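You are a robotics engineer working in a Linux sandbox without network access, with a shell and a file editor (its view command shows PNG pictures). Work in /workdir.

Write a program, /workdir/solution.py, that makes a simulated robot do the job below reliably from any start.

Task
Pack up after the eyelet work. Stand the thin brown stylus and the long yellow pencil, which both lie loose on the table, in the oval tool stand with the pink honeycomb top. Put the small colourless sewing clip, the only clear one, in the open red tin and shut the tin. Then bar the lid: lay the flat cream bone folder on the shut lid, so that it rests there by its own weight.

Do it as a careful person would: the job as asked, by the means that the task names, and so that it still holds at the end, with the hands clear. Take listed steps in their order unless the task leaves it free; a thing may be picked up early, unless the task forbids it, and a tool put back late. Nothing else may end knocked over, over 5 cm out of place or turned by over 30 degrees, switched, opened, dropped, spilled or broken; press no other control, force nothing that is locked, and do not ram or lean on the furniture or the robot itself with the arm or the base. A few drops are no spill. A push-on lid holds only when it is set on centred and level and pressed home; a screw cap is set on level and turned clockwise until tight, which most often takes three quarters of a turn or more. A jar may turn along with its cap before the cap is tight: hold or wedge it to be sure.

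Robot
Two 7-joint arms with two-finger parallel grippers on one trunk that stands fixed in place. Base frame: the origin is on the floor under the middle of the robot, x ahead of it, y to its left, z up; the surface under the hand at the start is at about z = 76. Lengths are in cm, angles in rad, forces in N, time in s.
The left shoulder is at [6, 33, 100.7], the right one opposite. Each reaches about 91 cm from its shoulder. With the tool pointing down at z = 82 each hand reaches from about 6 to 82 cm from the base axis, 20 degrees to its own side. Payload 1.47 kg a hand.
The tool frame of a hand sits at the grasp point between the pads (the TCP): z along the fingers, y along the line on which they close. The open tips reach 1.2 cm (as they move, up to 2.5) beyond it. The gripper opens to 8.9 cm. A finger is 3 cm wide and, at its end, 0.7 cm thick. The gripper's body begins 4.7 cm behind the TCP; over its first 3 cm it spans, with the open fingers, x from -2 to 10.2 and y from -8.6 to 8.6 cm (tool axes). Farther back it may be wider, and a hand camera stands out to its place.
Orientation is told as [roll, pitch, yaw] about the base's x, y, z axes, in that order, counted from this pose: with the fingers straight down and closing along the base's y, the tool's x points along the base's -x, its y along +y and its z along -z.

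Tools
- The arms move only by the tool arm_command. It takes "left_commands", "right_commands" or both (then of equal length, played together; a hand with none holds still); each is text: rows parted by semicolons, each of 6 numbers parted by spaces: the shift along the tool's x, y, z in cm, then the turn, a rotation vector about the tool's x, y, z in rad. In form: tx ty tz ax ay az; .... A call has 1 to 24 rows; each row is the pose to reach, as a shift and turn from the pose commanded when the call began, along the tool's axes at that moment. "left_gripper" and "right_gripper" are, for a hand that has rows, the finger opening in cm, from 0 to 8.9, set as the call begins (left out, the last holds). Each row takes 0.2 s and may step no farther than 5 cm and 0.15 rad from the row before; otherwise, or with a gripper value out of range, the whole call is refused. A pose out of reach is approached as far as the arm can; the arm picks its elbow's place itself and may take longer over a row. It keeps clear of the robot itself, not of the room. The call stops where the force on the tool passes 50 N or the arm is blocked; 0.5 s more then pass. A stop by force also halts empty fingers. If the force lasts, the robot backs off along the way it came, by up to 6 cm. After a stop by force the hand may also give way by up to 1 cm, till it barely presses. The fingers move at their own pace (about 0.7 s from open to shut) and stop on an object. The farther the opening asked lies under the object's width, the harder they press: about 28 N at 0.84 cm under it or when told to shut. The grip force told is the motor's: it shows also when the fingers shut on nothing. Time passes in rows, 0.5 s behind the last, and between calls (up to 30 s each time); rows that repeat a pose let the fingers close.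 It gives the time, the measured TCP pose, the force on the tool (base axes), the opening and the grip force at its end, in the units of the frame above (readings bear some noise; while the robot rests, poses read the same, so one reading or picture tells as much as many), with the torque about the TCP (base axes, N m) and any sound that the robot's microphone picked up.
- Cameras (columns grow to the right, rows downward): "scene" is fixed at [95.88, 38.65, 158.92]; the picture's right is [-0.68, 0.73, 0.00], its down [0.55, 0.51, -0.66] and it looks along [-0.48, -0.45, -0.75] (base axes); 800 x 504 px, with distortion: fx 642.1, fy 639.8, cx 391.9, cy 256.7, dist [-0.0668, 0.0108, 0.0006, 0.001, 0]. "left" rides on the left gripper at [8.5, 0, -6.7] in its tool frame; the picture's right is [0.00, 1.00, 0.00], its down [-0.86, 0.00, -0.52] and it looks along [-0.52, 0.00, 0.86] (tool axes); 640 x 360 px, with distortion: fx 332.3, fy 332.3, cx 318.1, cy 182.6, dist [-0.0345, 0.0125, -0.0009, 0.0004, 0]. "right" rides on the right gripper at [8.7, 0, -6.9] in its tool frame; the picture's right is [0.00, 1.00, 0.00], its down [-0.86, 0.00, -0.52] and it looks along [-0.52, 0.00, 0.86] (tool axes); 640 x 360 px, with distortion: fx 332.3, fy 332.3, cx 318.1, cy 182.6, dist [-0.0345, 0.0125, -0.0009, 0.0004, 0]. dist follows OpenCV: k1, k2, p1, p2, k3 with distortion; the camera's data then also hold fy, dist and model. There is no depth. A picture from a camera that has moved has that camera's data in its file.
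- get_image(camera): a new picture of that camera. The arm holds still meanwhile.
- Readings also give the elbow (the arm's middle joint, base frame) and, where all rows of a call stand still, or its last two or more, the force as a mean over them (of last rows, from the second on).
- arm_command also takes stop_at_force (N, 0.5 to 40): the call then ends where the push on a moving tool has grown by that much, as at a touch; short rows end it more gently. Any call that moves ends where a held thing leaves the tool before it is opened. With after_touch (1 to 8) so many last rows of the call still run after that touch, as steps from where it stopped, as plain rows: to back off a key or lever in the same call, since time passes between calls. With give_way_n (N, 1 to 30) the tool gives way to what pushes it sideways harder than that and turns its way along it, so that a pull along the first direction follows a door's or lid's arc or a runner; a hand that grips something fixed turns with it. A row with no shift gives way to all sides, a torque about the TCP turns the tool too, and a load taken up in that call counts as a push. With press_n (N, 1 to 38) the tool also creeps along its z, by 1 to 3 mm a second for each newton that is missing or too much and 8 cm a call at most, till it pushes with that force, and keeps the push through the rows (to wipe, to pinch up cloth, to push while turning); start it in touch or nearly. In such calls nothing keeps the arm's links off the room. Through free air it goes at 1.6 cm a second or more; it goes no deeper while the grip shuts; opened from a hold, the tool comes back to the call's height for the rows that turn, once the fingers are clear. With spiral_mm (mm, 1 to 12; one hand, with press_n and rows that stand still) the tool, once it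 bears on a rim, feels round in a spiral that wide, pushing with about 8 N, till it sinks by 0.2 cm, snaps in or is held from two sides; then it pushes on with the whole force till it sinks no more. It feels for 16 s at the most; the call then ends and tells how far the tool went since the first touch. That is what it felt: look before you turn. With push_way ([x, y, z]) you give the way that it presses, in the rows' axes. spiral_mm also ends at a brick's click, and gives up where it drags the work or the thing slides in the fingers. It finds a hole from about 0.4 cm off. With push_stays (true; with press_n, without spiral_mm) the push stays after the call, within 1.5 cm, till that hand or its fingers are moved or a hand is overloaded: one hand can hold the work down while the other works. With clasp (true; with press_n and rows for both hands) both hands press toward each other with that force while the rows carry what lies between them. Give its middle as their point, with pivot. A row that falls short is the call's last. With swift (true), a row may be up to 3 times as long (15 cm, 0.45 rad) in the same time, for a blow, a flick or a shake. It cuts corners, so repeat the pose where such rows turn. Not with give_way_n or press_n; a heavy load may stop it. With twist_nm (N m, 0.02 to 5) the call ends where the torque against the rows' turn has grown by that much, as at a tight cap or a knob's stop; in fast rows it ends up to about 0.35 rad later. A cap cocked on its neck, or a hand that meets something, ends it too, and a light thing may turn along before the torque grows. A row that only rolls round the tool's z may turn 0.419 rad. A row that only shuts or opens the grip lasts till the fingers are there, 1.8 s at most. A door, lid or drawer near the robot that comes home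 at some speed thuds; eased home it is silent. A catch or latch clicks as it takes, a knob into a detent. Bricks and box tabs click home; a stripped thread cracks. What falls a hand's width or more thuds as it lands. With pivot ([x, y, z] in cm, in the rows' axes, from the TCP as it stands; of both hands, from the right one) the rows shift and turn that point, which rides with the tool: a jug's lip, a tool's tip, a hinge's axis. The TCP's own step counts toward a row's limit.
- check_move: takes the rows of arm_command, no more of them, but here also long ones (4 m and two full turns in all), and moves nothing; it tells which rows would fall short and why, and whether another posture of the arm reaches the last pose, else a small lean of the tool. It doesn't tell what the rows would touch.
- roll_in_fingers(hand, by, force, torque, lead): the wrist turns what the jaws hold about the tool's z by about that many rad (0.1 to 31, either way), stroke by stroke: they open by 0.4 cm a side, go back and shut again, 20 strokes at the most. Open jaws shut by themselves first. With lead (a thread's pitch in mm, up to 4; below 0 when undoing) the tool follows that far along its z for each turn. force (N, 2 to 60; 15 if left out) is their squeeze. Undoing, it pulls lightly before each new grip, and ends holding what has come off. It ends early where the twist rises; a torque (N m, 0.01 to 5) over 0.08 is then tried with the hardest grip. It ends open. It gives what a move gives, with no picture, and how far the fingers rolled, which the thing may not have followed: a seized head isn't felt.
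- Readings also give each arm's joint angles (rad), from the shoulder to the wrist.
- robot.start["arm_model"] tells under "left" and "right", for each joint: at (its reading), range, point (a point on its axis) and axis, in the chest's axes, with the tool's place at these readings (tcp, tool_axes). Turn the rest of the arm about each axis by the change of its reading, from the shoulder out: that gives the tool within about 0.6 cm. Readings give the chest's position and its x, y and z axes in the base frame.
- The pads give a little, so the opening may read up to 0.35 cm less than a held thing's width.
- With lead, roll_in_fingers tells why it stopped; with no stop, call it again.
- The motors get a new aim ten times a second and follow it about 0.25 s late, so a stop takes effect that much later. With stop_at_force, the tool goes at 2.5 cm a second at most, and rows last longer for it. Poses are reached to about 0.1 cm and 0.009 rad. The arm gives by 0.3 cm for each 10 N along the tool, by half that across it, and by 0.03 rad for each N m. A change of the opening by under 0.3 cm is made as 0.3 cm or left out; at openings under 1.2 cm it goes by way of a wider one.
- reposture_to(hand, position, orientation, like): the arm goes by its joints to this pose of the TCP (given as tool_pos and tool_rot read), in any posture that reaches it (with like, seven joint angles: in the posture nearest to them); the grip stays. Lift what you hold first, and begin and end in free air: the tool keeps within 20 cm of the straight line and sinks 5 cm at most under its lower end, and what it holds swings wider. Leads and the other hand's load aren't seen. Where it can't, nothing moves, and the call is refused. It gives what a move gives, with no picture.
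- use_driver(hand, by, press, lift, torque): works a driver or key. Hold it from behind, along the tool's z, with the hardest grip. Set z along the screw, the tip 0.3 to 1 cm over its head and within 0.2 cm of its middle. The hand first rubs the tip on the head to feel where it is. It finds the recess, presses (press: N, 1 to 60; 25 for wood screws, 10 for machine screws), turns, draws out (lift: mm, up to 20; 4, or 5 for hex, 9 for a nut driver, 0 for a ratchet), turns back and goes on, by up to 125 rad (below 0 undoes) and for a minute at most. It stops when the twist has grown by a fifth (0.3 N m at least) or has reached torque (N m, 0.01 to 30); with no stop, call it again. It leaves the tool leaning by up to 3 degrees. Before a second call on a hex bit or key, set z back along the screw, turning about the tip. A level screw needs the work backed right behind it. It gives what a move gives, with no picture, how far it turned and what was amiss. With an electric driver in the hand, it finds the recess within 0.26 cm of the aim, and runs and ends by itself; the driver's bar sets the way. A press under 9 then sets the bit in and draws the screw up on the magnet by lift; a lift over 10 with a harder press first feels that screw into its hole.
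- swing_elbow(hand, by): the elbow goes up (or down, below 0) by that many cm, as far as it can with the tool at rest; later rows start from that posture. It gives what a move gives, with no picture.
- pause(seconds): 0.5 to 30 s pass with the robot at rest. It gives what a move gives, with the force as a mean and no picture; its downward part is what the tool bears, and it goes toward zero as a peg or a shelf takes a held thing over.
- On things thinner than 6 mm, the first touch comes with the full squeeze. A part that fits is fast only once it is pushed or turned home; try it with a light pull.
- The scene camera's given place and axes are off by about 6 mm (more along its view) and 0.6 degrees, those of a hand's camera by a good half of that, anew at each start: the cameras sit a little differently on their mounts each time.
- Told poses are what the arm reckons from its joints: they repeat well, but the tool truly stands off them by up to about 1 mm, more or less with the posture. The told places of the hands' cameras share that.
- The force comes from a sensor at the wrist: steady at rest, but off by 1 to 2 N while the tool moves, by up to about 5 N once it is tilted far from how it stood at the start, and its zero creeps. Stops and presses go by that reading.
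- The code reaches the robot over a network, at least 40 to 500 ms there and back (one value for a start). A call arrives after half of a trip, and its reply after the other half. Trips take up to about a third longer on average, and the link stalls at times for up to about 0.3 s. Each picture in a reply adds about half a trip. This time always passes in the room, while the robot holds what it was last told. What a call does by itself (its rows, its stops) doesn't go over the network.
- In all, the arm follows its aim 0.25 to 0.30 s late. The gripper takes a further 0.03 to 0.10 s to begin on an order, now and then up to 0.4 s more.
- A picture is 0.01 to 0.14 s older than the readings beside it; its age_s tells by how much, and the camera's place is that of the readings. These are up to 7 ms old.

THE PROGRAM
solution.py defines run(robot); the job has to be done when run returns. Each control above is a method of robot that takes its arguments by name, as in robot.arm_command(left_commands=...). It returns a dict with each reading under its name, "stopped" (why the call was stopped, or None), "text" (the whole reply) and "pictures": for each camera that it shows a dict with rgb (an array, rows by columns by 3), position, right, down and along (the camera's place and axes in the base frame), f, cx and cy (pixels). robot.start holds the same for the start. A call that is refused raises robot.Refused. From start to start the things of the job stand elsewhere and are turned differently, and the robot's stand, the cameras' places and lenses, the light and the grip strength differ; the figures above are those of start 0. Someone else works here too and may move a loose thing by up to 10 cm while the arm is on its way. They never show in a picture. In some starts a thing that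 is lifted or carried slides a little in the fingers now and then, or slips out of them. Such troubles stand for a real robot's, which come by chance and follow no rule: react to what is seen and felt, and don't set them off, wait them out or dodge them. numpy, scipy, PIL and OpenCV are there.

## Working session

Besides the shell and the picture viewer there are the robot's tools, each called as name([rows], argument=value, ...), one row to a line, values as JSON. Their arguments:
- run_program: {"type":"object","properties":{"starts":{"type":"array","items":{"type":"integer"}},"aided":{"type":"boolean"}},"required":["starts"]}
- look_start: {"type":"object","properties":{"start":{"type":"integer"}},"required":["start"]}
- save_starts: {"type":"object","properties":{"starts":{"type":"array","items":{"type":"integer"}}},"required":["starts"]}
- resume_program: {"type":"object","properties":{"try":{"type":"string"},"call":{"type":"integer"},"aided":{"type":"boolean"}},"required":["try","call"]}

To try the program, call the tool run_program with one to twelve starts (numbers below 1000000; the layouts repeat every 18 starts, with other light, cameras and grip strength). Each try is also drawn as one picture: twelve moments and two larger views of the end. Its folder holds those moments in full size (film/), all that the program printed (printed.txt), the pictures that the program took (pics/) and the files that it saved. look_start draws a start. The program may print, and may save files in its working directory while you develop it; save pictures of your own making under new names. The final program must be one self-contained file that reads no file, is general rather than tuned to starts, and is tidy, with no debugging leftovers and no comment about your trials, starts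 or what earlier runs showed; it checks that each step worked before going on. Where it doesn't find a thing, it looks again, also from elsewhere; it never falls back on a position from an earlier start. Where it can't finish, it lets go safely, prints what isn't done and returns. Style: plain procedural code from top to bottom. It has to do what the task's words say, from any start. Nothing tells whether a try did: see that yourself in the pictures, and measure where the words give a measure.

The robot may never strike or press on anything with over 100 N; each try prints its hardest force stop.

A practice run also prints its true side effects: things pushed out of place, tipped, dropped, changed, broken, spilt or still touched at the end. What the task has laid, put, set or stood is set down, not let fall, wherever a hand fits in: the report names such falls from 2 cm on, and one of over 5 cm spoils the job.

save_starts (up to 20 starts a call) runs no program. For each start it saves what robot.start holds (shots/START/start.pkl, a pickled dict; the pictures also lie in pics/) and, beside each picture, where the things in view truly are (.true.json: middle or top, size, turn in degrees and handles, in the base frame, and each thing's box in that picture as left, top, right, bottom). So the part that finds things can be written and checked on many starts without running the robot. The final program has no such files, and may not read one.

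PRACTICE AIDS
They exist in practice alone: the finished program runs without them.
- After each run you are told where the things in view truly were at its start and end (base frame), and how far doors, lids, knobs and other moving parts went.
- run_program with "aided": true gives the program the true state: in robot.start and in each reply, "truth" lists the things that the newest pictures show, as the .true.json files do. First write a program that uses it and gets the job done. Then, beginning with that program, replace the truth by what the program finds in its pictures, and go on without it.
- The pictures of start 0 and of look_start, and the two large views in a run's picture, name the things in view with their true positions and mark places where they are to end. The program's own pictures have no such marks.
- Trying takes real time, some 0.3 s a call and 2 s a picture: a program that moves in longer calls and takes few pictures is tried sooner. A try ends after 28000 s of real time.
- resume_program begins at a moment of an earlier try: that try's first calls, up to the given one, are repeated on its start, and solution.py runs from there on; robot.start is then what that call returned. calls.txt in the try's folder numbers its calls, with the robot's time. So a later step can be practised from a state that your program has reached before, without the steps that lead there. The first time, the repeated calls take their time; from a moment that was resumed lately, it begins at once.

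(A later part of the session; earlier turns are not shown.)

run_program(starts=[140,149,143,147,139,141,145,154,148,151,152,146], aided=true)

```text
start 140: the program ran to its end; ended at 338 s after 165 calls; force stops 0; side effects: none; picture: runs/036_start140/film.png
truly, at the start (base frame, cm): pencil middle [32.5, -31.8, 76.4], turned -90.0 degrees; tool stand middle [50.0, -18.0, 77.7], turned -90.0 degrees; embossing stylus middle [31.0, -10.9, 76.3], turned -90.0 degrees; sewing clip middle [46.0, 12.0, 76.3], turned -90.0 degrees; eyelet tin middle [45.0, 0.0, 76.5], turned -90.0 degrees; tin lid middle [45.0, 5.4, 80.4], turned to 115.0 degrees (shut 0.0, open 115.0); bone folder middle [68.6, -26.1, 76.5], turned -174.0 degrees; eyelet middle [45.0, 2.2, 76.3], turned -53.0 degrees; eyelet middle [43.8, 0.0, 76.3], turned -53.0 degrees; clip jaw middle [46.0, 11.8, 76.6], turned to -0.0 degrees (shut 0.0, open 32.0); eyelet middle [45.9, 1.1, 76.3], turned -53.0 degrees; eyelet middle [45.7, -1.1, 76.3], turned -53.0 degrees; eyelet middle [45.3, -2.2, 76.3], turned -53.0 degrees; plain gift tag middle [58.3, 26.5, 76.0], turned 121.0 degrees; clip jaw middle [66.9, -4.8, 76.8], turned to 2.0 degrees (shut 0.0, open 32.0); pear card middle [67.5, -31.8, 77.6], turned 23.0 degrees
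truly, at the end (base frame, cm): pencil middle [50.1, -20.7, 83.8], turned 140.0 degrees; tool stand middle [50.0, -18.0, 77.7], turned -90.0 degrees; embossing stylus middle [49.3, -15.3, 82.9], turned -170.0 degrees; sewing clip middle [47.1, -1.8, 76.7], turned -90.0 degrees; eyelet tin middle [45.0, 0.0, 76.5], turned -90.0 degrees; tin lid middle [45.0, 0.0, 77.2], turned to 1.0 degrees (shut 0.0, open 115.0); bone folder middle [45.1, 0.2, 77.6], turned -136.0 degrees; plain gift tag middle [58.3, 26.5, 76.0], turned 121.0 degrees; plain gift tag middle [61.0, 36.2, 76.0], turned 38.0 degrees; tag end middle [60.6, 27.9, 76.0], turned to 0.0 degrees (shut 0.0, open 80.0); tag end middle [62.6, 34.1, 76.0], turned to 0.0 degrees (shut 0.0, open 80.0); album page middle [62.5, 46.5, 76.0], turned -73.0 degrees; pear card middle [67.5, -31.8, 77.6], turned 22.0 degrees; offcut card middle [67.9, -37.1, 76.0], turned 19.0 degrees; rubber stamp middle [60.0, -66.0, 79.2], turned -80.0 degrees; ruler middle [71.6, -42.1, 76.2], turned -33.0 degrees
truly, parts that move: tin lid turns from 0 (shut) to 115 (open) degrees: 115 at the start, 0.1 to 115 on the way, 1 at the end; clip jaw turns from 0 (shut) to 32 (open) degrees: -0 at the start, -0 to -0 on the way, -0 at the end; clip jaw turns from 0 (shut) to 32 (open) degrees: 2 at the start, 2 to 2 on the way, 2 at the end; clip jaw turns from 0 (shut) to 32 (open) degrees: -0 at the start, -0 to 2 on the way, -0 at the end; tag end turns from 0 (shut) to 80 (open) degrees: 0 at the start, 0 to 0 on the way, 0 at the end; tag end turns from 0 (shut) to 80 (open) degrees: 0 at the start, 0 to 0 on the way, 0 at the end; booklet cover turns from 0 (shut) to 178 (open) degrees: -0 at the start, -0 to -0 on the way, -0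 at the end; clip jaw turns from 0 (shut) to 32 (open) degrees: 2.1 at the start, 2.1 to 2.1 on the way, 2.1 at the end

start 149: the program ran to its end; ended at 376 s after 156 calls; force stops 0; side effects: none; picture: runs/036_start149/film.png
truly, at the start (base frame, cm): pencil middle [42.5, -11.8, 76.4], turned -90.0 degrees; tool stand middle [60.0, 2.0, 77.7], turned -90.0 degrees; embossing stylus middle [41.0, 9.1, 76.3], turned -90.0 degrees; sewing clip middle [56.0, 32.0, 76.3], turned -90.0 degrees; eyelet tin middle [55.0, 20.0, 76.5], turned -90.0 degrees; tin lid middle [55.0, 25.4, 80.4], turned to 115.0 degrees (shut 0.0, open 115.0); bone folder middle [78.6, -6.1, 76.5], turned -174.0 degrees; eyelet middle [55.3, 17.8, 76.3], turned -53.0 degrees; eyelet middle [55.7, 18.9, 76.3], turned -53.0 degrees; eyelet middle [53.8, 20.0, 76.3], turned -53.0 degrees; eyelet middle [55.9, 21.1, 76.3], turned -53.0 degrees; eyelet middle [55.0, 22.2, 76.3], turned -53.0 degrees; pear card middle [77.5, -11.8, 77.6], turned 23.0 degrees; clip jaw middle [56.0, 31.8, 76.6], turned to -0.0 degrees (shut 0.0, open 32.0); offcut card middle [77.9, -17.1, 76.0], turned 19.0 degrees; glue bottle middle [80.1, 11.4, 78.2], turned 146.0 degrees
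truly, at the end (base frame, cm): pencil middle [60.3, -1.0, 83.9], turned 174.0 degrees; tool stand middle [60.0, 2.0, 77.7], turned -90.0 degrees; embossing stylus middle [59.2, 4.6, 82.9], turned 174.0 degrees; eyelet tin middle [55.2, 19.5, 76.5], turned -86.0 degrees; tin lid middle [55.2, 19.5, 77.2], turned to 0.9 degrees (shut 0.0, open 115.0); bone folder middle [55.3, 19.5, 77.6], turned -132.0 degrees; plain gift tag middle [68.3, 46.5, 76.0], turned 121.0 degrees; rubber stamp middle [70.0, -46.0, 79.2], turned -80.0 degrees; tag end middle [70.6, 47.9, 76.0], turned to 0.0 degrees (shut 0.0, open 80.0)
truly, parts that move: tin lid turns from 0 (shut) to 115 (open) degrees: 115 at the start, 0.4 to 115 on the way, 0.9 at the end; clip jaw turns from 0 (shut) to 32 (open) degrees: -0 at the start, -0 to 2 on the way, -0 at the end; clip jaw turns from 0 (shut) to 32 (open) degrees: -0 at the start, -0 to -0 on the way, -0 at the end; clip jaw turns from 0 (shut) to 32 (open) degrees: 2 at the start, 2 to 2 on the way, 2 at the end; booklet cover turns from 0 (shut) to 178 (open) degrees: -0 at the start, -0 to -0 on the way, -0 at the end; tag end turns from 0 (shut) to 80 (open) degrees: 0 at the start, 0 to 0 on the way, 0 at the end; pliers handle turns from 0 (shut) to 8 (open) degrees: -0 at the start, -0 to -0 on the way, -0 at the end; clip jaw turns from 0 (shut) to 32 (open) degrees: -0 at the start, -0 to -0 on the way, -0 at the end

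start 143: the program ran to its end; ended at 380 s after 166 calls; force stops 0; side effects: none; picture: runs/036_start143/film.png
truly, at the start (base frame, cm): pencil middle [32.5, -31.8, 76.4], turned -90.0 degrees; tool stand middle [50.0, -18.0, 77.7], turned -90.0 degrees; embossing stylus middle [31.0, -10.9, 76.3], turned -90.0 degrees; sewing clip middle [46.0, 12.0, 76.3], turned -90.0 degrees; eyelet tin middle [45.0, 0.0, 76.5], turned -90.0 degrees; tin lid middle [45.0, 5.4, 80.4], turned to 115.0 degrees (shut 0.0, open 115.0); bone folder middle [68.6, -26.1, 76.5], turned -174.0 degrees; clip jaw middle [46.0, 11.8, 76.6], turned to -0.0 degrees (shut 0.0, open 32.0); eyelet middle [45.0, 2.2, 76.3], turned -53.0 degrees; eyelet middle [45.9, 1.1, 76.3], turned -53.0 degrees; eyelet middle [43.8, 0.0, 76.3], turned -53.0 degrees; eyelet middle [45.7, -1.1, 76.3], turned -53.0 degrees; eyelet middle [45.3, -2.2, 76.3], turned -53.0 degrees; plain gift tag middle [58.3, 26.5, 76.0], turned 121.0 degrees; tag end middle [60.6, 27.9, 76.0], turned to 0.0 degrees (shut 0.0, open 80.0); tag end middle [62.6, 34.1, 76.0], turned to 0.0 degrees (shut 0.0, open 80.0)
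truly, at the end (base frame, cm): pencil middle [50.0, -20.9, 83.9], turned 139.0 degrees; tool stand middle [50.0, -18.0, 77.7], turned -90.0 degrees; embossing stylus middle [49.3, -15.4, 82.9], turned -167.0 degrees; sewing clip middle [43.6, -2.0, 76.7], turned -139.0 degrees; eyelet tin middle [45.0, 0.0, 76.5], turned -90.0 degrees; tin lid middle [45.0, 0.0, 77.2], turned to 1.0 degrees (shut 0.0, open 115.0); bone folder middle [45.0, 0.2, 77.6], turned -136.0 degrees; plain gift tag middle [58.3, 26.5, 76.0], turned 121.0 degrees; plain gift tag middle [61.0, 36.2, 76.0], turned 38.0 degrees; tag end middle [60.6, 27.9, 76.0], turned to 0.0 degrees (shut 0.0, open 80.0); tag end middle [62.6, 34.1, 76.0], turned to 0.0 degrees (shut 0.0, open 80.0); album page middle [62.5, 46.5, 76.0], turned -73.0 degrees; pear card middle [67.4, -31.5, 77.5], turned 22.0 degrees; offcut card middle [67.9, -37.1, 76.0], turned 19.0 degrees; rubber stamp middle [60.0, -66.0, 79.2], turned -80.0 degrees; clip jaw middle [43.5, -2.1, 77.0], turned to -0.0 degrees (shut 0.0, open 32.0)
truly, parts that move: tin lid turns from 0 (shut) to 115 (open) degrees: 115 at the start, 0.1 to 115 on the way, 1 at the end; clip jaw turns from 0 (shut) to 32 (open) degrees: -0 at the start, -0 to 2 on the way, -0 at the end; tag end turns from 0 (shut) to 80 (open) degrees: 0 at the start, 0 to 0 on the way, 0 at the end; tag end turns from 0 (shut) to 80 (open) degrees: 0 at the start, 0 to 0 on the way, 0 at the end; clip jaw turns from 0 (shut) to 32 (open) degrees: 2 at the start, 2 to 2 on the way, 2 at the end; booklet cover turns from 0 (shut) to 178 (open) degrees: -0 at the start, -0 to -0 on the way, -0 at the end; clip jaw turns from 0 (shut) to 32 (open) degrees: 2.1 at the start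, 2.1 to 2.1 on the way, 2.1 at the end; tag end turns from 0 (shut) to 80 (open) degrees: -0 at the start, -0 to -0 on the way, -0 at the end

start 147: the program ran to its end; ended at 339 s after 165 calls; force stops 0; side effects: none; picture: runs/036_start147/film.png
truly, at the start (base frame, cm): pencil middle [32.5, -31.8, 76.4], turned -90.0 degrees; tool stand middle [50.0, -18.0, 77.7], turned -90.0 degrees; embossing stylus middle [31.0, -10.9, 76.3], turned -90.0 degrees; sewing clip middle [46.0, 12.0, 76.3], turned -90.0 degrees; eyelet tin middle [45.0, 0.0, 76.5], turned -90.0 degrees; tin lid middle [45.0, 5.4, 80.4], turned to 115.0 degrees (shut 0.0, open 115.0); bone folder middle [68.6, -26.1, 76.5], turned -174.0 degrees; clip jaw middle [46.0, 11.8, 76.6], turned to -0.0 degrees (shut 0.0, open 32.0); eyelet middle [45.0, 2.2, 76.3], turned -53.0 degrees; eyelet middle [43.8, 0.0, 76.3], turned -53.0 degrees; eyelet middle [45.9, 1.1, 76.3], turned -53.0 degrees; eyelet middle [45.7, -1.1, 76.3], turned -53.0 degrees; eyelet middle [45.3, -2.2, 76.3], turned -53.0 degrees; plain gift tag middle [58.3, 26.5, 76.0], turned 121.0 degrees; clip jaw middle [66.9, -4.8, 76.8], turned to 2.0 degrees (shut 0.0, open 32.0); sewing clip middle [66.7, -4.8, 76.5], turned 4.0 degrees
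truly, at the end (base frame, cm): pencil middle [50.1, -20.8, 83.9], turned 138.0 degrees; tool stand middle [50.0, -18.0, 77.7], turned -90.0 degrees; embossing stylus middle [49.3, -15.4, 82.9], turned -170.0 degrees; eyelet tin middle [44.9, 0.0, 76.5], turned -90.0 degrees; tin lid middle [44.9, 0.0, 77.2], turned to 1.0 degrees (shut 0.0, open 115.0); bone folder middle [45.1, 0.2, 77.6], turned -135.0 degrees; plain gift tag middle [58.3, 26.5, 76.0], turned 121.0 degrees; plain gift tag middle [61.0, 36.2, 76.0], turned 38.0 degrees; tag end middle [60.6, 27.9, 76.0], turned to 0.0 degrees (shut 0.0, open 80.0); tag end middle [62.6, 34.1, 76.0], turned to 0.0 degrees (shut 0.0, open 80.0); album page middle [62.5, 46.5, 76.0], turned -73.0 degrees; pear card middle [67.5, -31.7, 77.5], turned 22.0 degrees; offcut card middle [67.9, -37.1, 76.0], turned 19.0 degrees; rubber stamp middle [60.0, -66.0, 79.2], turned -80.0 degrees; garden photo middle [70.5, 28.5, 76.0], turned -109.0 degrees; ruler middle [71.6, -42.1, 76.2], turned -33.0 degrees
truly, parts that move: tin lid turns from 0 (shut) to 115 (open) degrees: 115 at the start, 0.1 to 115 on the way, 1 at the end; clip jaw turns from 0 (shut) to 32 (open) degrees: -0 at the start, -0 to -0 on the way, -0 at the end; clip jaw turns from 0 (shut) to 32 (open) degrees: 2 at the start, 2 to 2 on the way, 2 at the end; clip jaw turns from 0 (shut) to 32 (open) degrees: -0 at the start, -0 to 2 on the way, -0 at the end; tag end turns from 0 (shut) to 80 (open) degrees: 0 at the start, 0 to 0 on the way, 0 at the end; tag end turns from 0 (shut) to 80 (open) degrees: 0 at the start, 0 to 0 on the way, 0 at the end; booklet cover turns from 0 (shut) to 178 (open) degrees: -0 at the start, -0 to -0 on the way, -0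 at the end; clip jaw turns from 0 (shut) to 32 (open) degrees: 2.1 at the start, 2.1 to 2.1 on the way, 2.1 at the end

start 139: the program ran to its end; ended at 338 s after 161 calls; force stops 0; side effects: none; picture: runs/036_start139/film.png
truly, at the start (base frame, cm): pencil middle [47.5, -31.8, 76.4], turned -90.0 degrees; tool stand middle [65.0, -18.0, 77.7], turned -90.0 degrees; embossing stylus middle [46.0, -10.9, 76.3], turned -90.0 degrees; sewing clip middle [61.0, 12.0, 76.3], turned -90.0 degrees; eyelet tin middle [60.0, 0.0, 76.5], turned -90.0 degrees; tin lid middle [60.0, 5.4, 80.4], turned to 115.0 degrees (shut 0.0, open 115.0); bone folder middle [83.6, -26.1, 76.5], turned -174.0 degrees; clip jaw middle [61.0, 11.8, 76.6], turned to -0.0 degrees (shut 0.0, open 32.0); eyelet middle [60.0, 2.2, 76.3], turned -53.0 degrees; eyelet middle [58.8, 0.0, 76.3], turned -53.0 degrees; eyelet middle [60.9, 1.1, 76.3], turned -53.0 degrees; eyelet middle [60.7, -1.1, 76.3], turned -53.0 degrees; eyelet middle [60.3, -2.2, 76.3], turned -53.0 degrees; plain gift tag middle [73.3, 26.5, 76.0], turned 121.0 degrees
truly, at the end (base frame, cm): pencil middle [65.0, -20.9, 83.9], turned 157.0 degrees; tool stand middle [65.0, -18.0, 77.7], turned -90.0 degrees; embossing stylus middle [65.2, -15.4, 82.9], turned 175.0 degrees; sewing clip middle [61.9, -1.7, 76.7], turned -91.0 degrees; eyelet tin middle [59.9, -0.1, 76.5], turned -90.0 degrees; tin lid middle [59.9, -0.1, 77.2], turned to 1.0 degrees (shut 0.0, open 115.0); bone folder middle [60.2, 0.0, 77.6], turned -180.0 degrees
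truly, parts that move: tin lid turns from 0 (shut) to 115 (open) degrees: 115 at the start, 0 to 115 on the way, 1 at the end; clip jaw turns from 0 (shut) to 32 (open) degrees: -0 at the start, -0 to 2 on the way, -0 at the end; tag end turns from 0 (shut) to 80 (open) degrees: 0 at the start, 0 to 0 on the way, 0 at the end; clip jaw turns from 0 (shut) to 32 (open) degrees: -0 at the start, -0 to -0 on the way, -0 at the end; clip jaw turns from 0 (shut) to 32 (open) degrees: 2 at the start, 2 to 2 on the way, 2 at the end; booklet cover turns from 0 (shut) to 178 (open) degrees: -0 at the start, -0 to -0 on the way, -0 at the end; pliers handle turns from 0 (shut) to 8 (open) degrees: -0 at the start, -0 to -0 on the way, -0 at the end; tag end turns from 0 (shut) to 80 (open) degrees: 0 at the start, 0 to 0 on the way, 0 at the end

start 141: the program ran to its end; ended at 328 s after 160 calls; force stops 0; side effects: none; picture: runs/036_start141/film.png
truly, at the start (base frame, cm): pencil middle [42.5, -31.8, 76.4], turned -90.0 degrees; tool stand middle [60.0, -18.0, 77.7], turned -90.0 degrees; embossing stylus middle [41.0, -10.9, 76.3], turned -90.0 degrees; sewing clip middle [56.0, 12.0, 76.3], turned -90.0 degrees; eyelet tin middle [55.0, 0.0, 76.5], turned -90.0 degrees; tin lid middle [55.0, 5.4, 80.4], turned to 115.0 degrees (shut 0.0, open 115.0); bone folder middle [78.6, -26.1, 76.5], turned -174.0 degrees; clip jaw middle [56.0, 11.8, 76.6], turned to -0.0 degrees (shut 0.0, open 32.0); eyelet middle [55.0, 2.2, 76.3], turned -53.0 degrees; eyelet middle [53.8, 0.0, 76.3], turned -53.0 degrees; eyelet middle [55.9, 1.1, 76.3], turned -53.0 degrees; eyelet middle [55.7, -1.1, 76.3], turned -53.0 degrees; eyelet middle [55.3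, -2.2, 76.3], turned -53.0 degrees
truly, at the end (base frame, cm): pencil middle [60.0, -20.8, 83.9], turned 158.0 degrees; tool stand middle [60.0, -18.0, 77.7], turned -90.0 degrees; embossing stylus middle [60.2, -15.3, 82.9], turned -179.0 degrees; sewing clip middle [56.7, -1.8, 76.7], turned -89.0 degrees; eyelet tin middle [54.9, -0.1, 76.5], turned -90.0 degrees; tin lid middle [54.9, -0.1, 77.2], turned to 1.0 degrees (shut 0.0, open 115.0); bone folder middle [54.9, -0.1, 77.6], turned 180.0 degrees; plain gift tag middle [68.3, 26.5, 76.0], turned 121.0 degrees; plain gift tag middle [71.0, 36.2, 76.0], turned 38.0 degrees; tag end middle [70.6, 27.9, 76.0], turned to 0.0 degrees (shut 0.0, open 80.0); tag end middle [72.6, 34.1, 76.0], turned to 0.0 degrees (shut 0.0, open 80.0)
truly, parts that move: tin lid turns from 0 (shut) to 115 (open) degrees: 115 at the start, 0.1 to 115 on the way, 1 at the end; clip jaw turns from 0 (shut) to 32 (open) degrees: -0 at the start, -0 to 2 on the way, 2 at the end; tag end turns from 0 (shut) to 80 (open) degrees: 0 at the start, 0 to 0 on the way, 0 at the end; tag end turns from 0 (shut) to 80 (open) degrees: 0 at the start, 0 to 0 on the way, 0 at the end; tag end turns from 0 (shut) to 80 (open) degrees: 0 at the start, 0 to 0 on the way, 0 at the end; clip jaw turns from 0 (shut) to 32 (open) degrees: -0 at the start, -0 to -0 on the way, -0 at the end; clip jaw turns from 0 (shut) to 32 (open) degrees: 2 at the start, 2 to 2 on the way, 2 at the end; booklet cover turns from 0 (shut) to 178 (open) degrees: -0 at the start, -0 to -0 on the way, -0 at the end

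start 145: the program ran to its end; ended at 363 s after 156 calls; force stops 0; side effects: none; picture: runs/036_start145/film.png
truly, at the start (base frame, cm): pencil middle [32.5, -16.7, 76.4], turned -90.0 degrees; tool stand middle [50.0, -3.0, 77.7], turned -90.0 degrees; embossing stylus middle [31.0, 4.1, 76.3], turned -90.0 degrees; sewing clip middle [46.0, 27.0, 76.3], turned -90.0 degrees; eyelet tin middle [45.0, 15.0, 76.5], turned -90.0 degrees; tin lid middle [45.0, 20.4, 80.4], turned to 115.0 degrees (shut 0.0, open 115.0); bone folder middle [68.6, -11.1, 76.5], turned -174.0 degrees; clip jaw middle [46.0, 26.8, 76.6], turned to -0.0 degrees (shut 0.0, open 32.0); eyelet middle [45.0, 17.2, 76.3], turned -53.0 degrees; eyelet middle [45.9, 16.1, 76.3], turned -53.0 degrees; plain gift tag middle [58.2, 41.5, 76.0], turned 121.0 degrees; eyelet middle [43.8, 15.0, 76.3], turned -53.0 degrees; eyelet middle [45.7, 13.9, 76.3], turned -53.0 degrees; eyelet middle [45.3, 12.8, 76.3], turned -53.0 degrees; tag end middle [60.6, 42.9, 76.0], turned to 0.0 degrees (shut 0.0, open 80.0); tag end middle [62.6, 49.1, 76.0], turned to 0.0 degrees (shut 0.0, open 80.0)
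truly, at the end (base frame, cm): pencil middle [50.1, -5.9, 83.9], turned 177.0 degrees; tool stand middle [50.0, -3.0, 77.7], turned -90.0 degrees; embossing stylus middle [49.3, -0.4, 82.9], turned -159.0 degrees; eyelet tin middle [44.9, 15.0, 76.5], turned -90.0 degrees; tin lid middle [44.9, 15.0, 77.2], turned to 1.0 degrees (shut 0.0, open 115.0); bone folder middle [45.0, 15.1, 77.6], turned -179.0 degrees; plain gift tag middle [58.2, 41.5, 76.0], turned 121.0 degrees; tag end middle [60.6, 42.9, 76.0], turned to 0.0 degrees (shut 0.0, open 80.0); rubber stamp middle [60.0, -51.0, 79.2], turned -80.0 degrees; plain gift tag middle [61.0, 51.2, 76.0], turned 38.0 degrees; tag end middle [62.6, 49.1, 76.0], turned to 0.0 degrees (shut 0.0, open 80.0); garden photo middle [70.5, 43.5, 76.0], turned -109.0 degrees; album page middle [62.5, 61.5, 76.0], turned -73.0 degrees; offcut card middle [67.9, -22.1, 76.0], turned 19.0 degrees; eraser middle [71.0, -47.0, 76.6], turned -20.0 degrees; pear card middle [67.5, -16.8, 77.6], turned 23.0 degrees
truly, parts that move: tin lid turns from 0 (shut) to 115 (open) degrees: 115 at the start, 0.1 to 115 on the way, 1 at the end; clip jaw turns from 0 (shut) to 32 (open) degrees: -0 at the start, -0 to 2 on the way, -0 at the end; tag end turns from 0 (shut) to 80 (open) degrees: 0 at the start, 0 to 0 on the way, 0 at the end; tag end turns from 0 (shut) to 80 (open) degrees: 0 at the start, 0 to 0 on the way, 0 at the end; tag end turns from 0 (shut) to 80 (open) degrees: 0 at the start, 0 to 0 on the way, -0 at the end; clip jaw turns from 0 (shut) to 32 (open) degrees: -0 at the start, -0 to -0 on the way, -0 at the end; clip jaw turns from 0 (shut) to 32 (open) degrees: 2 at the start, 2 to 2 on the way, 2 at the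 end; booklet cover turns from 0 (shut) to 178 (open) degrees: -0 at the start, -0 to -0 on the way, -0 at the end

start 154: the program ran to its end; ended at 341 s after 158 calls; force stops 0; side effects: none; picture: runs/036_start154/film.png
truly, at the start (base frame, cm): pencil middle [47.5, -16.8, 76.4], turned -90.0 degrees; tool stand middle [65.0, -3.0, 77.7], turned -90.0 degrees; embossing stylus middle [46.0, 4.1, 76.3], turned -90.0 degrees; sewing clip middle [61.0, 27.0, 76.3], turned -90.0 degrees; eyelet tin middle [60.0, 15.0, 76.5], turned -90.0 degrees; tin lid middle [60.0, 20.4, 80.4], turned to 115.0 degrees (shut 0.0, open 115.0); bone folder middle [83.6, -11.1, 76.5], turned -174.0 degrees; eyelet middle [58.8, 15.0, 76.3], turned -53.0 degrees; eyelet middle [60.0, 17.2, 76.3], turned -53.0 degrees; clip jaw middle [61.0, 26.8, 76.6], turned to -0.0 degrees (shut 0.0, open 32.0); eyelet middle [60.9, 16.1, 76.3], turned -53.0 degrees; eyelet middle [60.7, 13.9, 76.3], turned -53.0 degrees; eyelet middle [60.3, 12.8, 76.3], turned -53.0 degrees
truly, at the end (base frame, cm): pencil middle [65.1, -5.9, 83.9], turned 166.0 degrees; tool stand middle [65.0, -3.0, 77.7], turned -90.0 degrees; embossing stylus middle [64.0, -0.3, 82.8], turned -169.0 degrees; eyelet tin middle [60.0, 14.9, 76.5], turned -90.0 degrees; tin lid middle [60.0, 14.9, 77.2], turned to 1.0 degrees (shut 0.0, open 115.0); bone folder middle [60.2, 15.0, 77.6], turned -135.0 degrees
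truly, parts that move: tin lid turns from 0 (shut) to 115 (open) degrees: 115 at the start, -0 to 115 on the way, 1 at the end; clip jaw turns from 0 (shut) to 32 (open) degrees: -0 at the start, -0 to 2 on the way, -0 at the end; clip jaw turns from 0 (shut) to 32 (open) degrees: -0 at the start, -0 to -0 on the way, -0 at the end; clip jaw turns from 0 (shut) to 32 (open) degrees: 2 at the start, 2 to 2.2 on the way, 2.2 at the end; booklet cover turns from 0 (shut) to 178 (open) degrees: -0 at the start, -0 to -0 on the way, -0 at the end; pliers handle turns from 0 (shut) to 8 (open) degrees: -0 at the start, -0 to -0 on the way, -0 at the end; tag end turns from 0 (shut) to 80 (open) degrees: 0 at the start, 0 to 0 on the way, -0 at the end; clip jaw turns from 0 (shut) to 32 (open) degrees: -0 at the start, -0 to -0 on the way, -0 at the end

start 148: the program ran to its end; ended at 330 s after 158 calls; force stops 0; side effects: none; picture: runs/036_start148/film.png
truly, at the start (base frame, cm): pencil middle [37.5, -11.8, 76.4], turned -90.0 degrees; tool stand middle [55.0, 2.0, 77.7], turned -90.0 degrees; embossing stylus middle [36.0, 9.1, 76.3], turned -90.0 degrees; sewing clip middle [51.0, 32.0, 76.3], turned -90.0 degrees; eyelet tin middle [50.0, 20.0, 76.5], turned -90.0 degrees; tin lid middle [50.0, 25.4, 80.4], turned to 115.0 degrees (shut 0.0, open 115.0); bone folder middle [73.6, -6.1, 76.5], turned -174.0 degrees; clip jaw middle [51.0, 31.8, 76.6], turned to -0.0 degrees (shut 0.0, open 32.0); eyelet middle [50.0, 22.2, 76.3], turned -53.0 degrees; eyelet middle [48.8, 20.0, 76.3], turned -53.0 degrees; eyelet middle [50.3, 17.8, 76.3], turned -53.0 degrees; eyelet middle [50.9, 21.1, 76.3], turned -53.0 degrees; eyelet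 middle [50.7, 18.9, 76.3], turned -53.0 degrees; pear card middle [72.5, -11.8, 77.6], turned 23.0 degrees
truly, at the end (base frame, cm): pencil middle [55.7, -0.2, 83.6], turned 178.0 degrees; tool stand middle [55.0, 2.0, 77.7], turned -90.0 degrees; embossing stylus middle [54.3, 4.6, 82.9], turned -165.0 degrees; eyelet tin middle [50.0, 20.0, 76.5], turned -90.0 degrees; tin lid middle [50.0, 20.0, 77.2], turned to 0.8 degrees (shut 0.0, open 115.0); bone folder middle [50.3, 20.0, 77.6], turned -179.0 degrees; rubber stamp middle [65.0, -46.0, 79.2], turned -80.0 degrees; plain gift tag middle [63.3, 46.5, 76.0], turned 121.0 degrees; tag end middle [65.6, 47.9, 76.0], turned to 0.0 degrees (shut 0.0, open 80.0); plain gift tag middle [66.0, 56.2, 76.0], turned 38.0 degrees; title card middle [65.0, -58.0, 76.0], turned -94.0 degrees; tag end middle [67.6, 54.1, 76.0], turned to 0.0 degrees (shut 0.0, open 80.0)
truly, parts that move: tin lid turns from 0 (shut) to 115 (open) degrees: 115 at the start, 0.4 to 115 on the way, 0.8 at the end; clip jaw turns from 0 (shut) to 32 (open) degrees: -0 at the start, -0 to 2 on the way, -0 at the end; clip jaw turns from 0 (shut) to 32 (open) degrees: -0 at the start, -0 to -0 on the way, -0 at the end; clip jaw turns from 0 (shut) to 32 (open) degrees: 2 at the start, 2 to 2 on the way, 2 at the end; booklet cover turns from 0 (shut) to 178 (open) degrees: -0 at the start, -0 to -0 on the way, -0 at the end; tag end turns from 0 (shut) to 80 (open) degrees: 0 at the start, 0 to 0 on the way, -0 at the end; pliers handle turns from 0 (shut) to 8 (open) degrees: -0 at the start, -0 to -0 on the way, -0 at the end; clip jaw turns from 0 (shut) to 32 (open) degrees: -0 at the start, -0 to -0 on the way, -0 at the end

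start 151: the program ran to its end; ended at 335 s after 157 calls; force stops 0; side effects: none; picture: runs/036_start151/film.png
truly, at the start (base frame, cm): pencil middle [37.5, -26.8, 76.4], turned -90.0 degrees; tool stand middle [55.0, -13.0, 77.7], turned -90.0 degrees; embossing stylus middle [36.0, -5.9, 76.3], turned -90.0 degrees; sewing clip middle [51.0, 17.0, 76.3], turned -90.0 degrees; eyelet tin middle [50.0, 5.0, 76.5], turned -90.0 degrees; tin lid middle [50.0, 10.4, 80.4], turned to 115.0 degrees (shut 0.0, open 115.0); bone folder middle [73.6, -21.1, 76.5], turned -174.0 degrees; clip jaw middle [51.0, 16.8, 76.6], turned to -0.0 degrees (shut 0.0, open 32.0); eyelet middle [50.0, 7.2, 76.3], turned -53.0 degrees; eyelet middle [48.8, 5.0, 76.3], turned -53.0 degrees; eyelet middle [50.9, 6.1, 76.3], turned -53.0 degrees; eyelet middle [50.7, 3.9, 76.3], turned -53.0 degrees; eyelet middle [50.3, 2.8, 76.3], turned -53.0 degrees; plain gift tag middle [63.3, 31.5, 76.0], turned 121.0 degrees; tag end middle [65.6, 32.9, 76.0], turned to 0.0 degrees (shut 0.0, open 80.0)
truly, at the end (base frame, cm): pencil middle [55.1, -15.8, 83.9], turned 159.0 degrees; tool stand middle [55.0, -13.0, 77.7], turned -90.0 degrees; embossing stylus middle [55.1, -10.3, 82.9], turned -171.0 degrees; eyelet tin middle [50.0, 4.9, 76.5], turned -90.0 degrees; tin lid middle [50.0, 4.9, 77.2], turned to 1.1 degrees (shut 0.0, open 115.0); bone folder middle [50.0, 5.1, 77.6], turned -136.0 degrees; rubber stamp middle [65.0, -61.0, 79.2], turned -80.0 degrees
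truly, parts that move: tin lid turns from 0 (shut) to 115 (open) degrees: 115 at the start, 0.1 to 115 on the way, 1.1 at the end; clip jaw turns from 0 (shut) to 32 (open) degrees: -0 at the start, -0 to 2 on the way, -0 at the end; tag end turns from 0 (shut) to 80 (open) degrees: 0 at the start, 0 to 0 on the way, -0 at the end; tag end turns from 0 (shut) to 80 (open) degrees: 0 at the start, 0 to 0 on the way, 0 at the end; tag end turns from 0 (shut) to 80 (open) degrees: 0 at the start, 0 to 0 on the way, 0 at the end; clip jaw turns from 0 (shut) to 32 (open) degrees: 2 at the start, 2 to 2 on the way, 2 at the end; booklet cover turns from 0 (shut) to 178 (open) degrees: -0 at the start, -0 to -0 on the way, -0 at the end; clip jaw turns from 0 (shut) to 32 (open) degrees: 2.1 at the start, 2.1 to 2.1 on the way, 2.1 at the end

start 152: the program ran to its end; ended at 336 s after 155 calls; force stops 0; side effects: none; picture: runs/036_start152/film.png
truly, at the start (base frame, cm): pencil middle [32.5, -21.8, 76.4], turned -90.0 degrees; tool stand middle [50.0, -8.0, 77.7], turned -90.0 degrees; embossing stylus middle [31.0, -0.9, 76.3], turned -90.0 degrees; sewing clip middle [46.0, 22.0, 76.3], turned -90.0 degrees; eyelet tin middle [45.0, 10.0, 76.5], turned -90.0 degrees; tin lid middle [45.0, 15.4, 80.4], turned to 115.0 degrees (shut 0.0, open 115.0); bone folder middle [68.6, -16.1, 76.5], turned -174.0 degrees; clip jaw middle [46.0, 21.8, 76.6], turned to -0.0 degrees (shut 0.0, open 32.0); eyelet middle [45.0, 12.2, 76.3], turned -53.0 degrees; eyelet middle [45.9, 11.1, 76.3], turned -53.0 degrees; eyelet middle [43.8, 10.0, 76.3], turned -53.0 degrees; eyelet middle [45.3, 7.8, 76.3], turned -53.0 degrees; eyelet middle [45.7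, 8.9, 76.3], turned -53.0 degrees; pear card middle [67.5, -21.8, 77.6], turned 23.0 degrees; glue bottle middle [70.1, 1.4, 78.2], turned 146.0 degrees; plain gift tag middle [58.3, 36.5, 76.0], turned 121.0 degrees
truly, at the end (base frame, cm): pencil middle [50.2, -10.9, 83.9], turned 174.0 degrees; tool stand middle [50.0, -8.0, 77.7], turned -90.0 degrees; embossing stylus middle [49.2, -5.4, 82.9], turned -166.0 degrees; eyelet tin middle [44.9, 9.9, 76.5], turned -90.0 degrees; tin lid middle [44.9, 9.9, 77.2], turned to 1.0 degrees (shut 0.0, open 115.0); bone folder middle [44.8, 9.9, 77.6], turned -134.0 degrees; rubber stamp middle [60.0, -56.0, 79.2], turned -80.0 degrees; offcut card middle [67.9, -27.1, 76.0], turned 19.0 degrees; pear card middle [67.5, -21.8, 77.6], turned 23.0 degrees; ruler middle [71.6, -32.1, 76.2], turned -33.0 degrees
truly, parts that move: tin lid turns from 0 (shut) to 115 (open) degrees: 115 at the start, 0.1 to 115 on the way, 1 at the end; clip jaw turns from 0 (shut) to 32 (open) degrees: -0 at the start, -0 to 2 on the way, -0 at the end; tag end turns from 0 (shut) to 80 (open) degrees: 0 at the start, 0 to 0 on the way, -0 at the end; clip jaw turns from 0 (shut) to 32 (open) degrees: -0 at the start, -0 to -0 on the way, -0 at the end; clip jaw turns from 0 (shut) to 32 (open) degrees: 2 at the start, 2 to 2 on the way, 2 at the end; tag end turns from 0 (shut) to 80 (open) degrees: 0 at the start, 0 to 0 on the way, 0 at the end; tag end turns from 0 (shut) to 80 (open) degrees: 0 at the start, 0 to 0 on the way, 0 at the end; booklet cover turns from 0 (shut) to 178 (open) degrees: -0 at the start, -0 to -0 on the way, -0 at the end

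start 146: the program ran to its end; ended at 445 s after 174 calls; force stops 0; side effects: none; picture: runs/036_start146/film.png
truly, at the start (base frame, cm): pencil middle [37.5, -16.8, 76.4], turned -90.0 degrees; tool stand middle [55.0, -3.0, 77.7], turned -90.0 degrees; embossing stylus middle [36.0, 4.1, 76.3], turned -90.0 degrees; sewing clip middle [51.0, 27.0, 76.3], turned -90.0 degrees; eyelet tin middle [50.0, 15.0, 76.5], turned -90.0 degrees; tin lid middle [50.0, 20.4, 80.4], turned to 115.0 degrees (shut 0.0, open 115.0); bone folder middle [73.6, -11.1, 76.5], turned -174.0 degrees; clip jaw middle [51.0, 26.8, 76.6], turned to -0.0 degrees (shut 0.0, open 32.0); eyelet middle [50.0, 17.2, 76.3], turned -53.0 degrees; eyelet middle [48.8, 15.0, 76.3], turned -53.0 degrees; eyelet middle [50.9, 16.1, 76.3], turned -53.0 degrees; eyelet middle [50.7, 13.9, 76.3], turned -53.0 degrees; eyelet middle [50.3, 12.8, 76.3], turned -53.0 degrees; plain gift tag middle [63.3, 41.5, 76.0], turned 121.0 degrees; tag end middle [65.6, 42.9, 76.0], turned to 0.0 degrees (shut 0.0, open 80.0)
truly, at the end (base frame, cm): pencil middle [55.4, -5.8, 83.8], turned 172.0 degrees; tool stand middle [55.0, -3.0, 77.7], turned -90.0 degrees; embossing stylus middle [54.3, -0.3, 82.9], turned -164.0 degrees; eyelet tin middle [50.0, 14.6, 76.5], turned -90.0 degrees; tin lid middle [50.0, 14.6, 77.2], turned to 1.1 degrees (shut 0.0, open 115.0); bone folder middle [49.8, 14.7, 77.6], turned -180.0 degrees; plain gift tag middle [63.3, 41.5, 76.0], turned 121.0 degrees; tag end middle [65.6, 42.9, 76.0], turned to 0.0 degrees (shut 0.0, open 80.0); rubber stamp middle [65.0, -51.0, 79.2], turned -80.0 degrees; plain gift tag middle [66.0, 51.2, 76.0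], turned 38.0 degrees; tag end middle [67.6, 49.1, 76.0], turned to 0.0 degrees (shut 0.0, open 80.0)
truly, parts that move: tin lid turns from 0 (shut) to 115 (open) degrees: 115 at the start, 0.1 to 115 on the way, 1.1 at the end; clip jaw turns from 0 (shut) to 32 (open) degrees: -0 at the start, -0 to 2 on the way, -0 at the end; tag end turns from 0 (shut) to 80 (open) degrees: 0 at the start, 0 to 0 on the way, -0 at the end; clip jaw turns from 0 (shut) to 32 (open) degrees: -0 at the start, -0 to -0 on the way, -0 at the end; clip jaw turns from 0 (shut) to 32 (open) degrees: 2 at the start, 2 to 2.2 on the way, 2.2 at the end; booklet cover turns from 0 (shut) to 178 (open) degrees: -0 at the start, -0 to -0 on the way, -0 at the end; clip jaw turns from 0 (shut) to 32 (open) degrees: -0 at the start, -0 to -0 on the way, -0 at the end; clip jaw turns from 0 (shut) to 32 (open) degrees: -0 at the start, -0 to -0 on the way, -0 at the end
Trouble: the fingers have lost the folder
```

```bash
cd /workdir; cat > dev/summ.sh <<'E'
for f in runs/$1_*/log.txt; do echo "${f:5:12} $(grep 'standing_rod' -A1 $f | grep -o '\], -\?[0-9.]*, [0-9]*))$' | awk '{print $3}' | tr -d ')' | tr '\n' ' ') | $(grep -E '^Trouble|^While|^Not' $f | cut -c1-70 | tr '\n' ';') | $(grep clip_at_tin $f | tail -1 | cut -c17-120) $(grep -E 'MOVED (eyelet tin|tool stand)' $f | cut -c1-110)"; done
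E
bash dev/summ.sh 036; grep -n -E "shut_tin/|lay_folder/(lower|let_go)" runs/036_start149/log.txt | cut -c1-200;  grep -n -E "MOVED" runs/036_start148/log.txt | cut -c1-200
```

```text
036_start139 5 4  |  |  ((array([-1.36, -2.  ,  0.  ]), np.True_), ([62.0, -1.5, 76.4], -91.0, 0)) 
036_start140 6 7  |  |  ((array([-1.52, -2.08,  0.  ]), np.True_), ([47.1, -1.7, 76.4], -90.0, 0)) 
036_start141 6 4  |  |  ((array([-1.52, -1.76,  0.  ]), np.True_), ([56.7, -1.6, 76.4], -89.0, 0)) 
036_start143 5 4  |  |  ((array([-1.68,  1.12,  2.36]), np.True_), ([43.7, -1.9, 76.4], -139.0, 0)) 
036_start145 5 4  |  |  ((array([-1.6 , -2.16,  0.  ]), np.True_), ([47.0, 13.4, 76.4], -90.0, 0)) 
036_start146 5 9  | Trouble: the fingers have lost the folder; |  ((array([-1.6 , -2.32,  0.  ]), np.True_), ([52.2, 13.3, 76.4], -90.0, 0)) 
036_start147 5 5  |  |  ((array([-1.6 ,  1.6 ,  0.52]), np.True_), ([43.3, -1.6, 76.4], -60.0, 0)) 
036_start148 4 16  |  |  ((array([-1.76,  1.52,  0.65]), np.True_), ([48.4, 18.3, 76.4], 128.0, 0)) 
036_start149 5 6  |  |  ((array([-1.52,  1.44,  0.52]), np.True_), ([53.4, 18.4, 76.4], 120.0, 0)) 
036_start151 5 5  |  |  ((array([-1.52, -2.08,  0.  ]), np.True_), ([52.0, 3.4, 76.4], -89.0, 0)) 
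036_start152 5 5  |  |  ((array([-1.84,  1.44,  0.65]), np.True_), ([43.3, 8.1, 76.4], -54.0, 0)) 
036_start154 8 4  |  |  ((array([-1.68, -1.68,  0.  ]), np.True_), ([61.7, 13.2, 76.4], -88.0, 0)) 
210:   289.6 shut_tin/find/look/travel/move l 2 [53.49 20.19 90.17 -0.26  0.36 -0.1 ] w 8.88 F [-0.1, -0.1, -0.1]   
215:   293.2 shut_tin/travel/move l 6 [54.85 29.33 89.4  -0.01  0.    0.  ] w 0.0 F [-0.2, -0.1, 0.0]   
216:   294.4 shut_tin/travel/move l 1 [54.88 29.43 88.77  0.01  0.    0.  ] w 0.0 F [-0.2, 0.3, -0.2]   
217:   299.6 shut_tin/move l 22 [54.89 23.16 85.55  0.   -0.   -0.01] w 0.0 F [-0.1, 0.1, -0.2]   
218:   303.9 shut_tin/move l 17 [54.9  17.89 81.45  0.   -0.    0.  ] w 0.0 F [-0.2, 0.2, 0.3]   
219:   307.6 shut_tin/move l 14 [55.02 17.54 79.86  0.01  0.    0.  ] w 0.0 F [0.5, 0.2, 2.0] stopped in row ['heard: click'] 
250:   358.3 lay_folder/lower/move r 1 [52.29 17.16 81.12  0.79  0.31  0.32] w 1.85 F [0.3, 0.8, 0.6]   ([55.0, 19.8, 78.4], -135.0, 1)
251:   360.6 lay_folder/lower/move r 7 [52.39 17.17 80.19  0.79  0.32  0.32] w 1.85 F [0.2, 0.8, 2.1] stopped in row  ([55.0, 19.8, 77.5], -135.0, 0)
253:   361.9 lay_folder/let_go/set_opening r 1 [52.35 17.19 80.14  0.79  0.32  0.32] w 3.09 F [-0.2, 1.4, 1.9]   
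158:  MOVED pencil [54.8, -1.0, 83.9] 178.0 -> [55.7, -0.2, 83.6] 178.0 16
203:  MOVED sewing clip [48.4, 18.2, 77.4] 128.0 -> [48.4, 18.3, 76.4] 128.0 0
```

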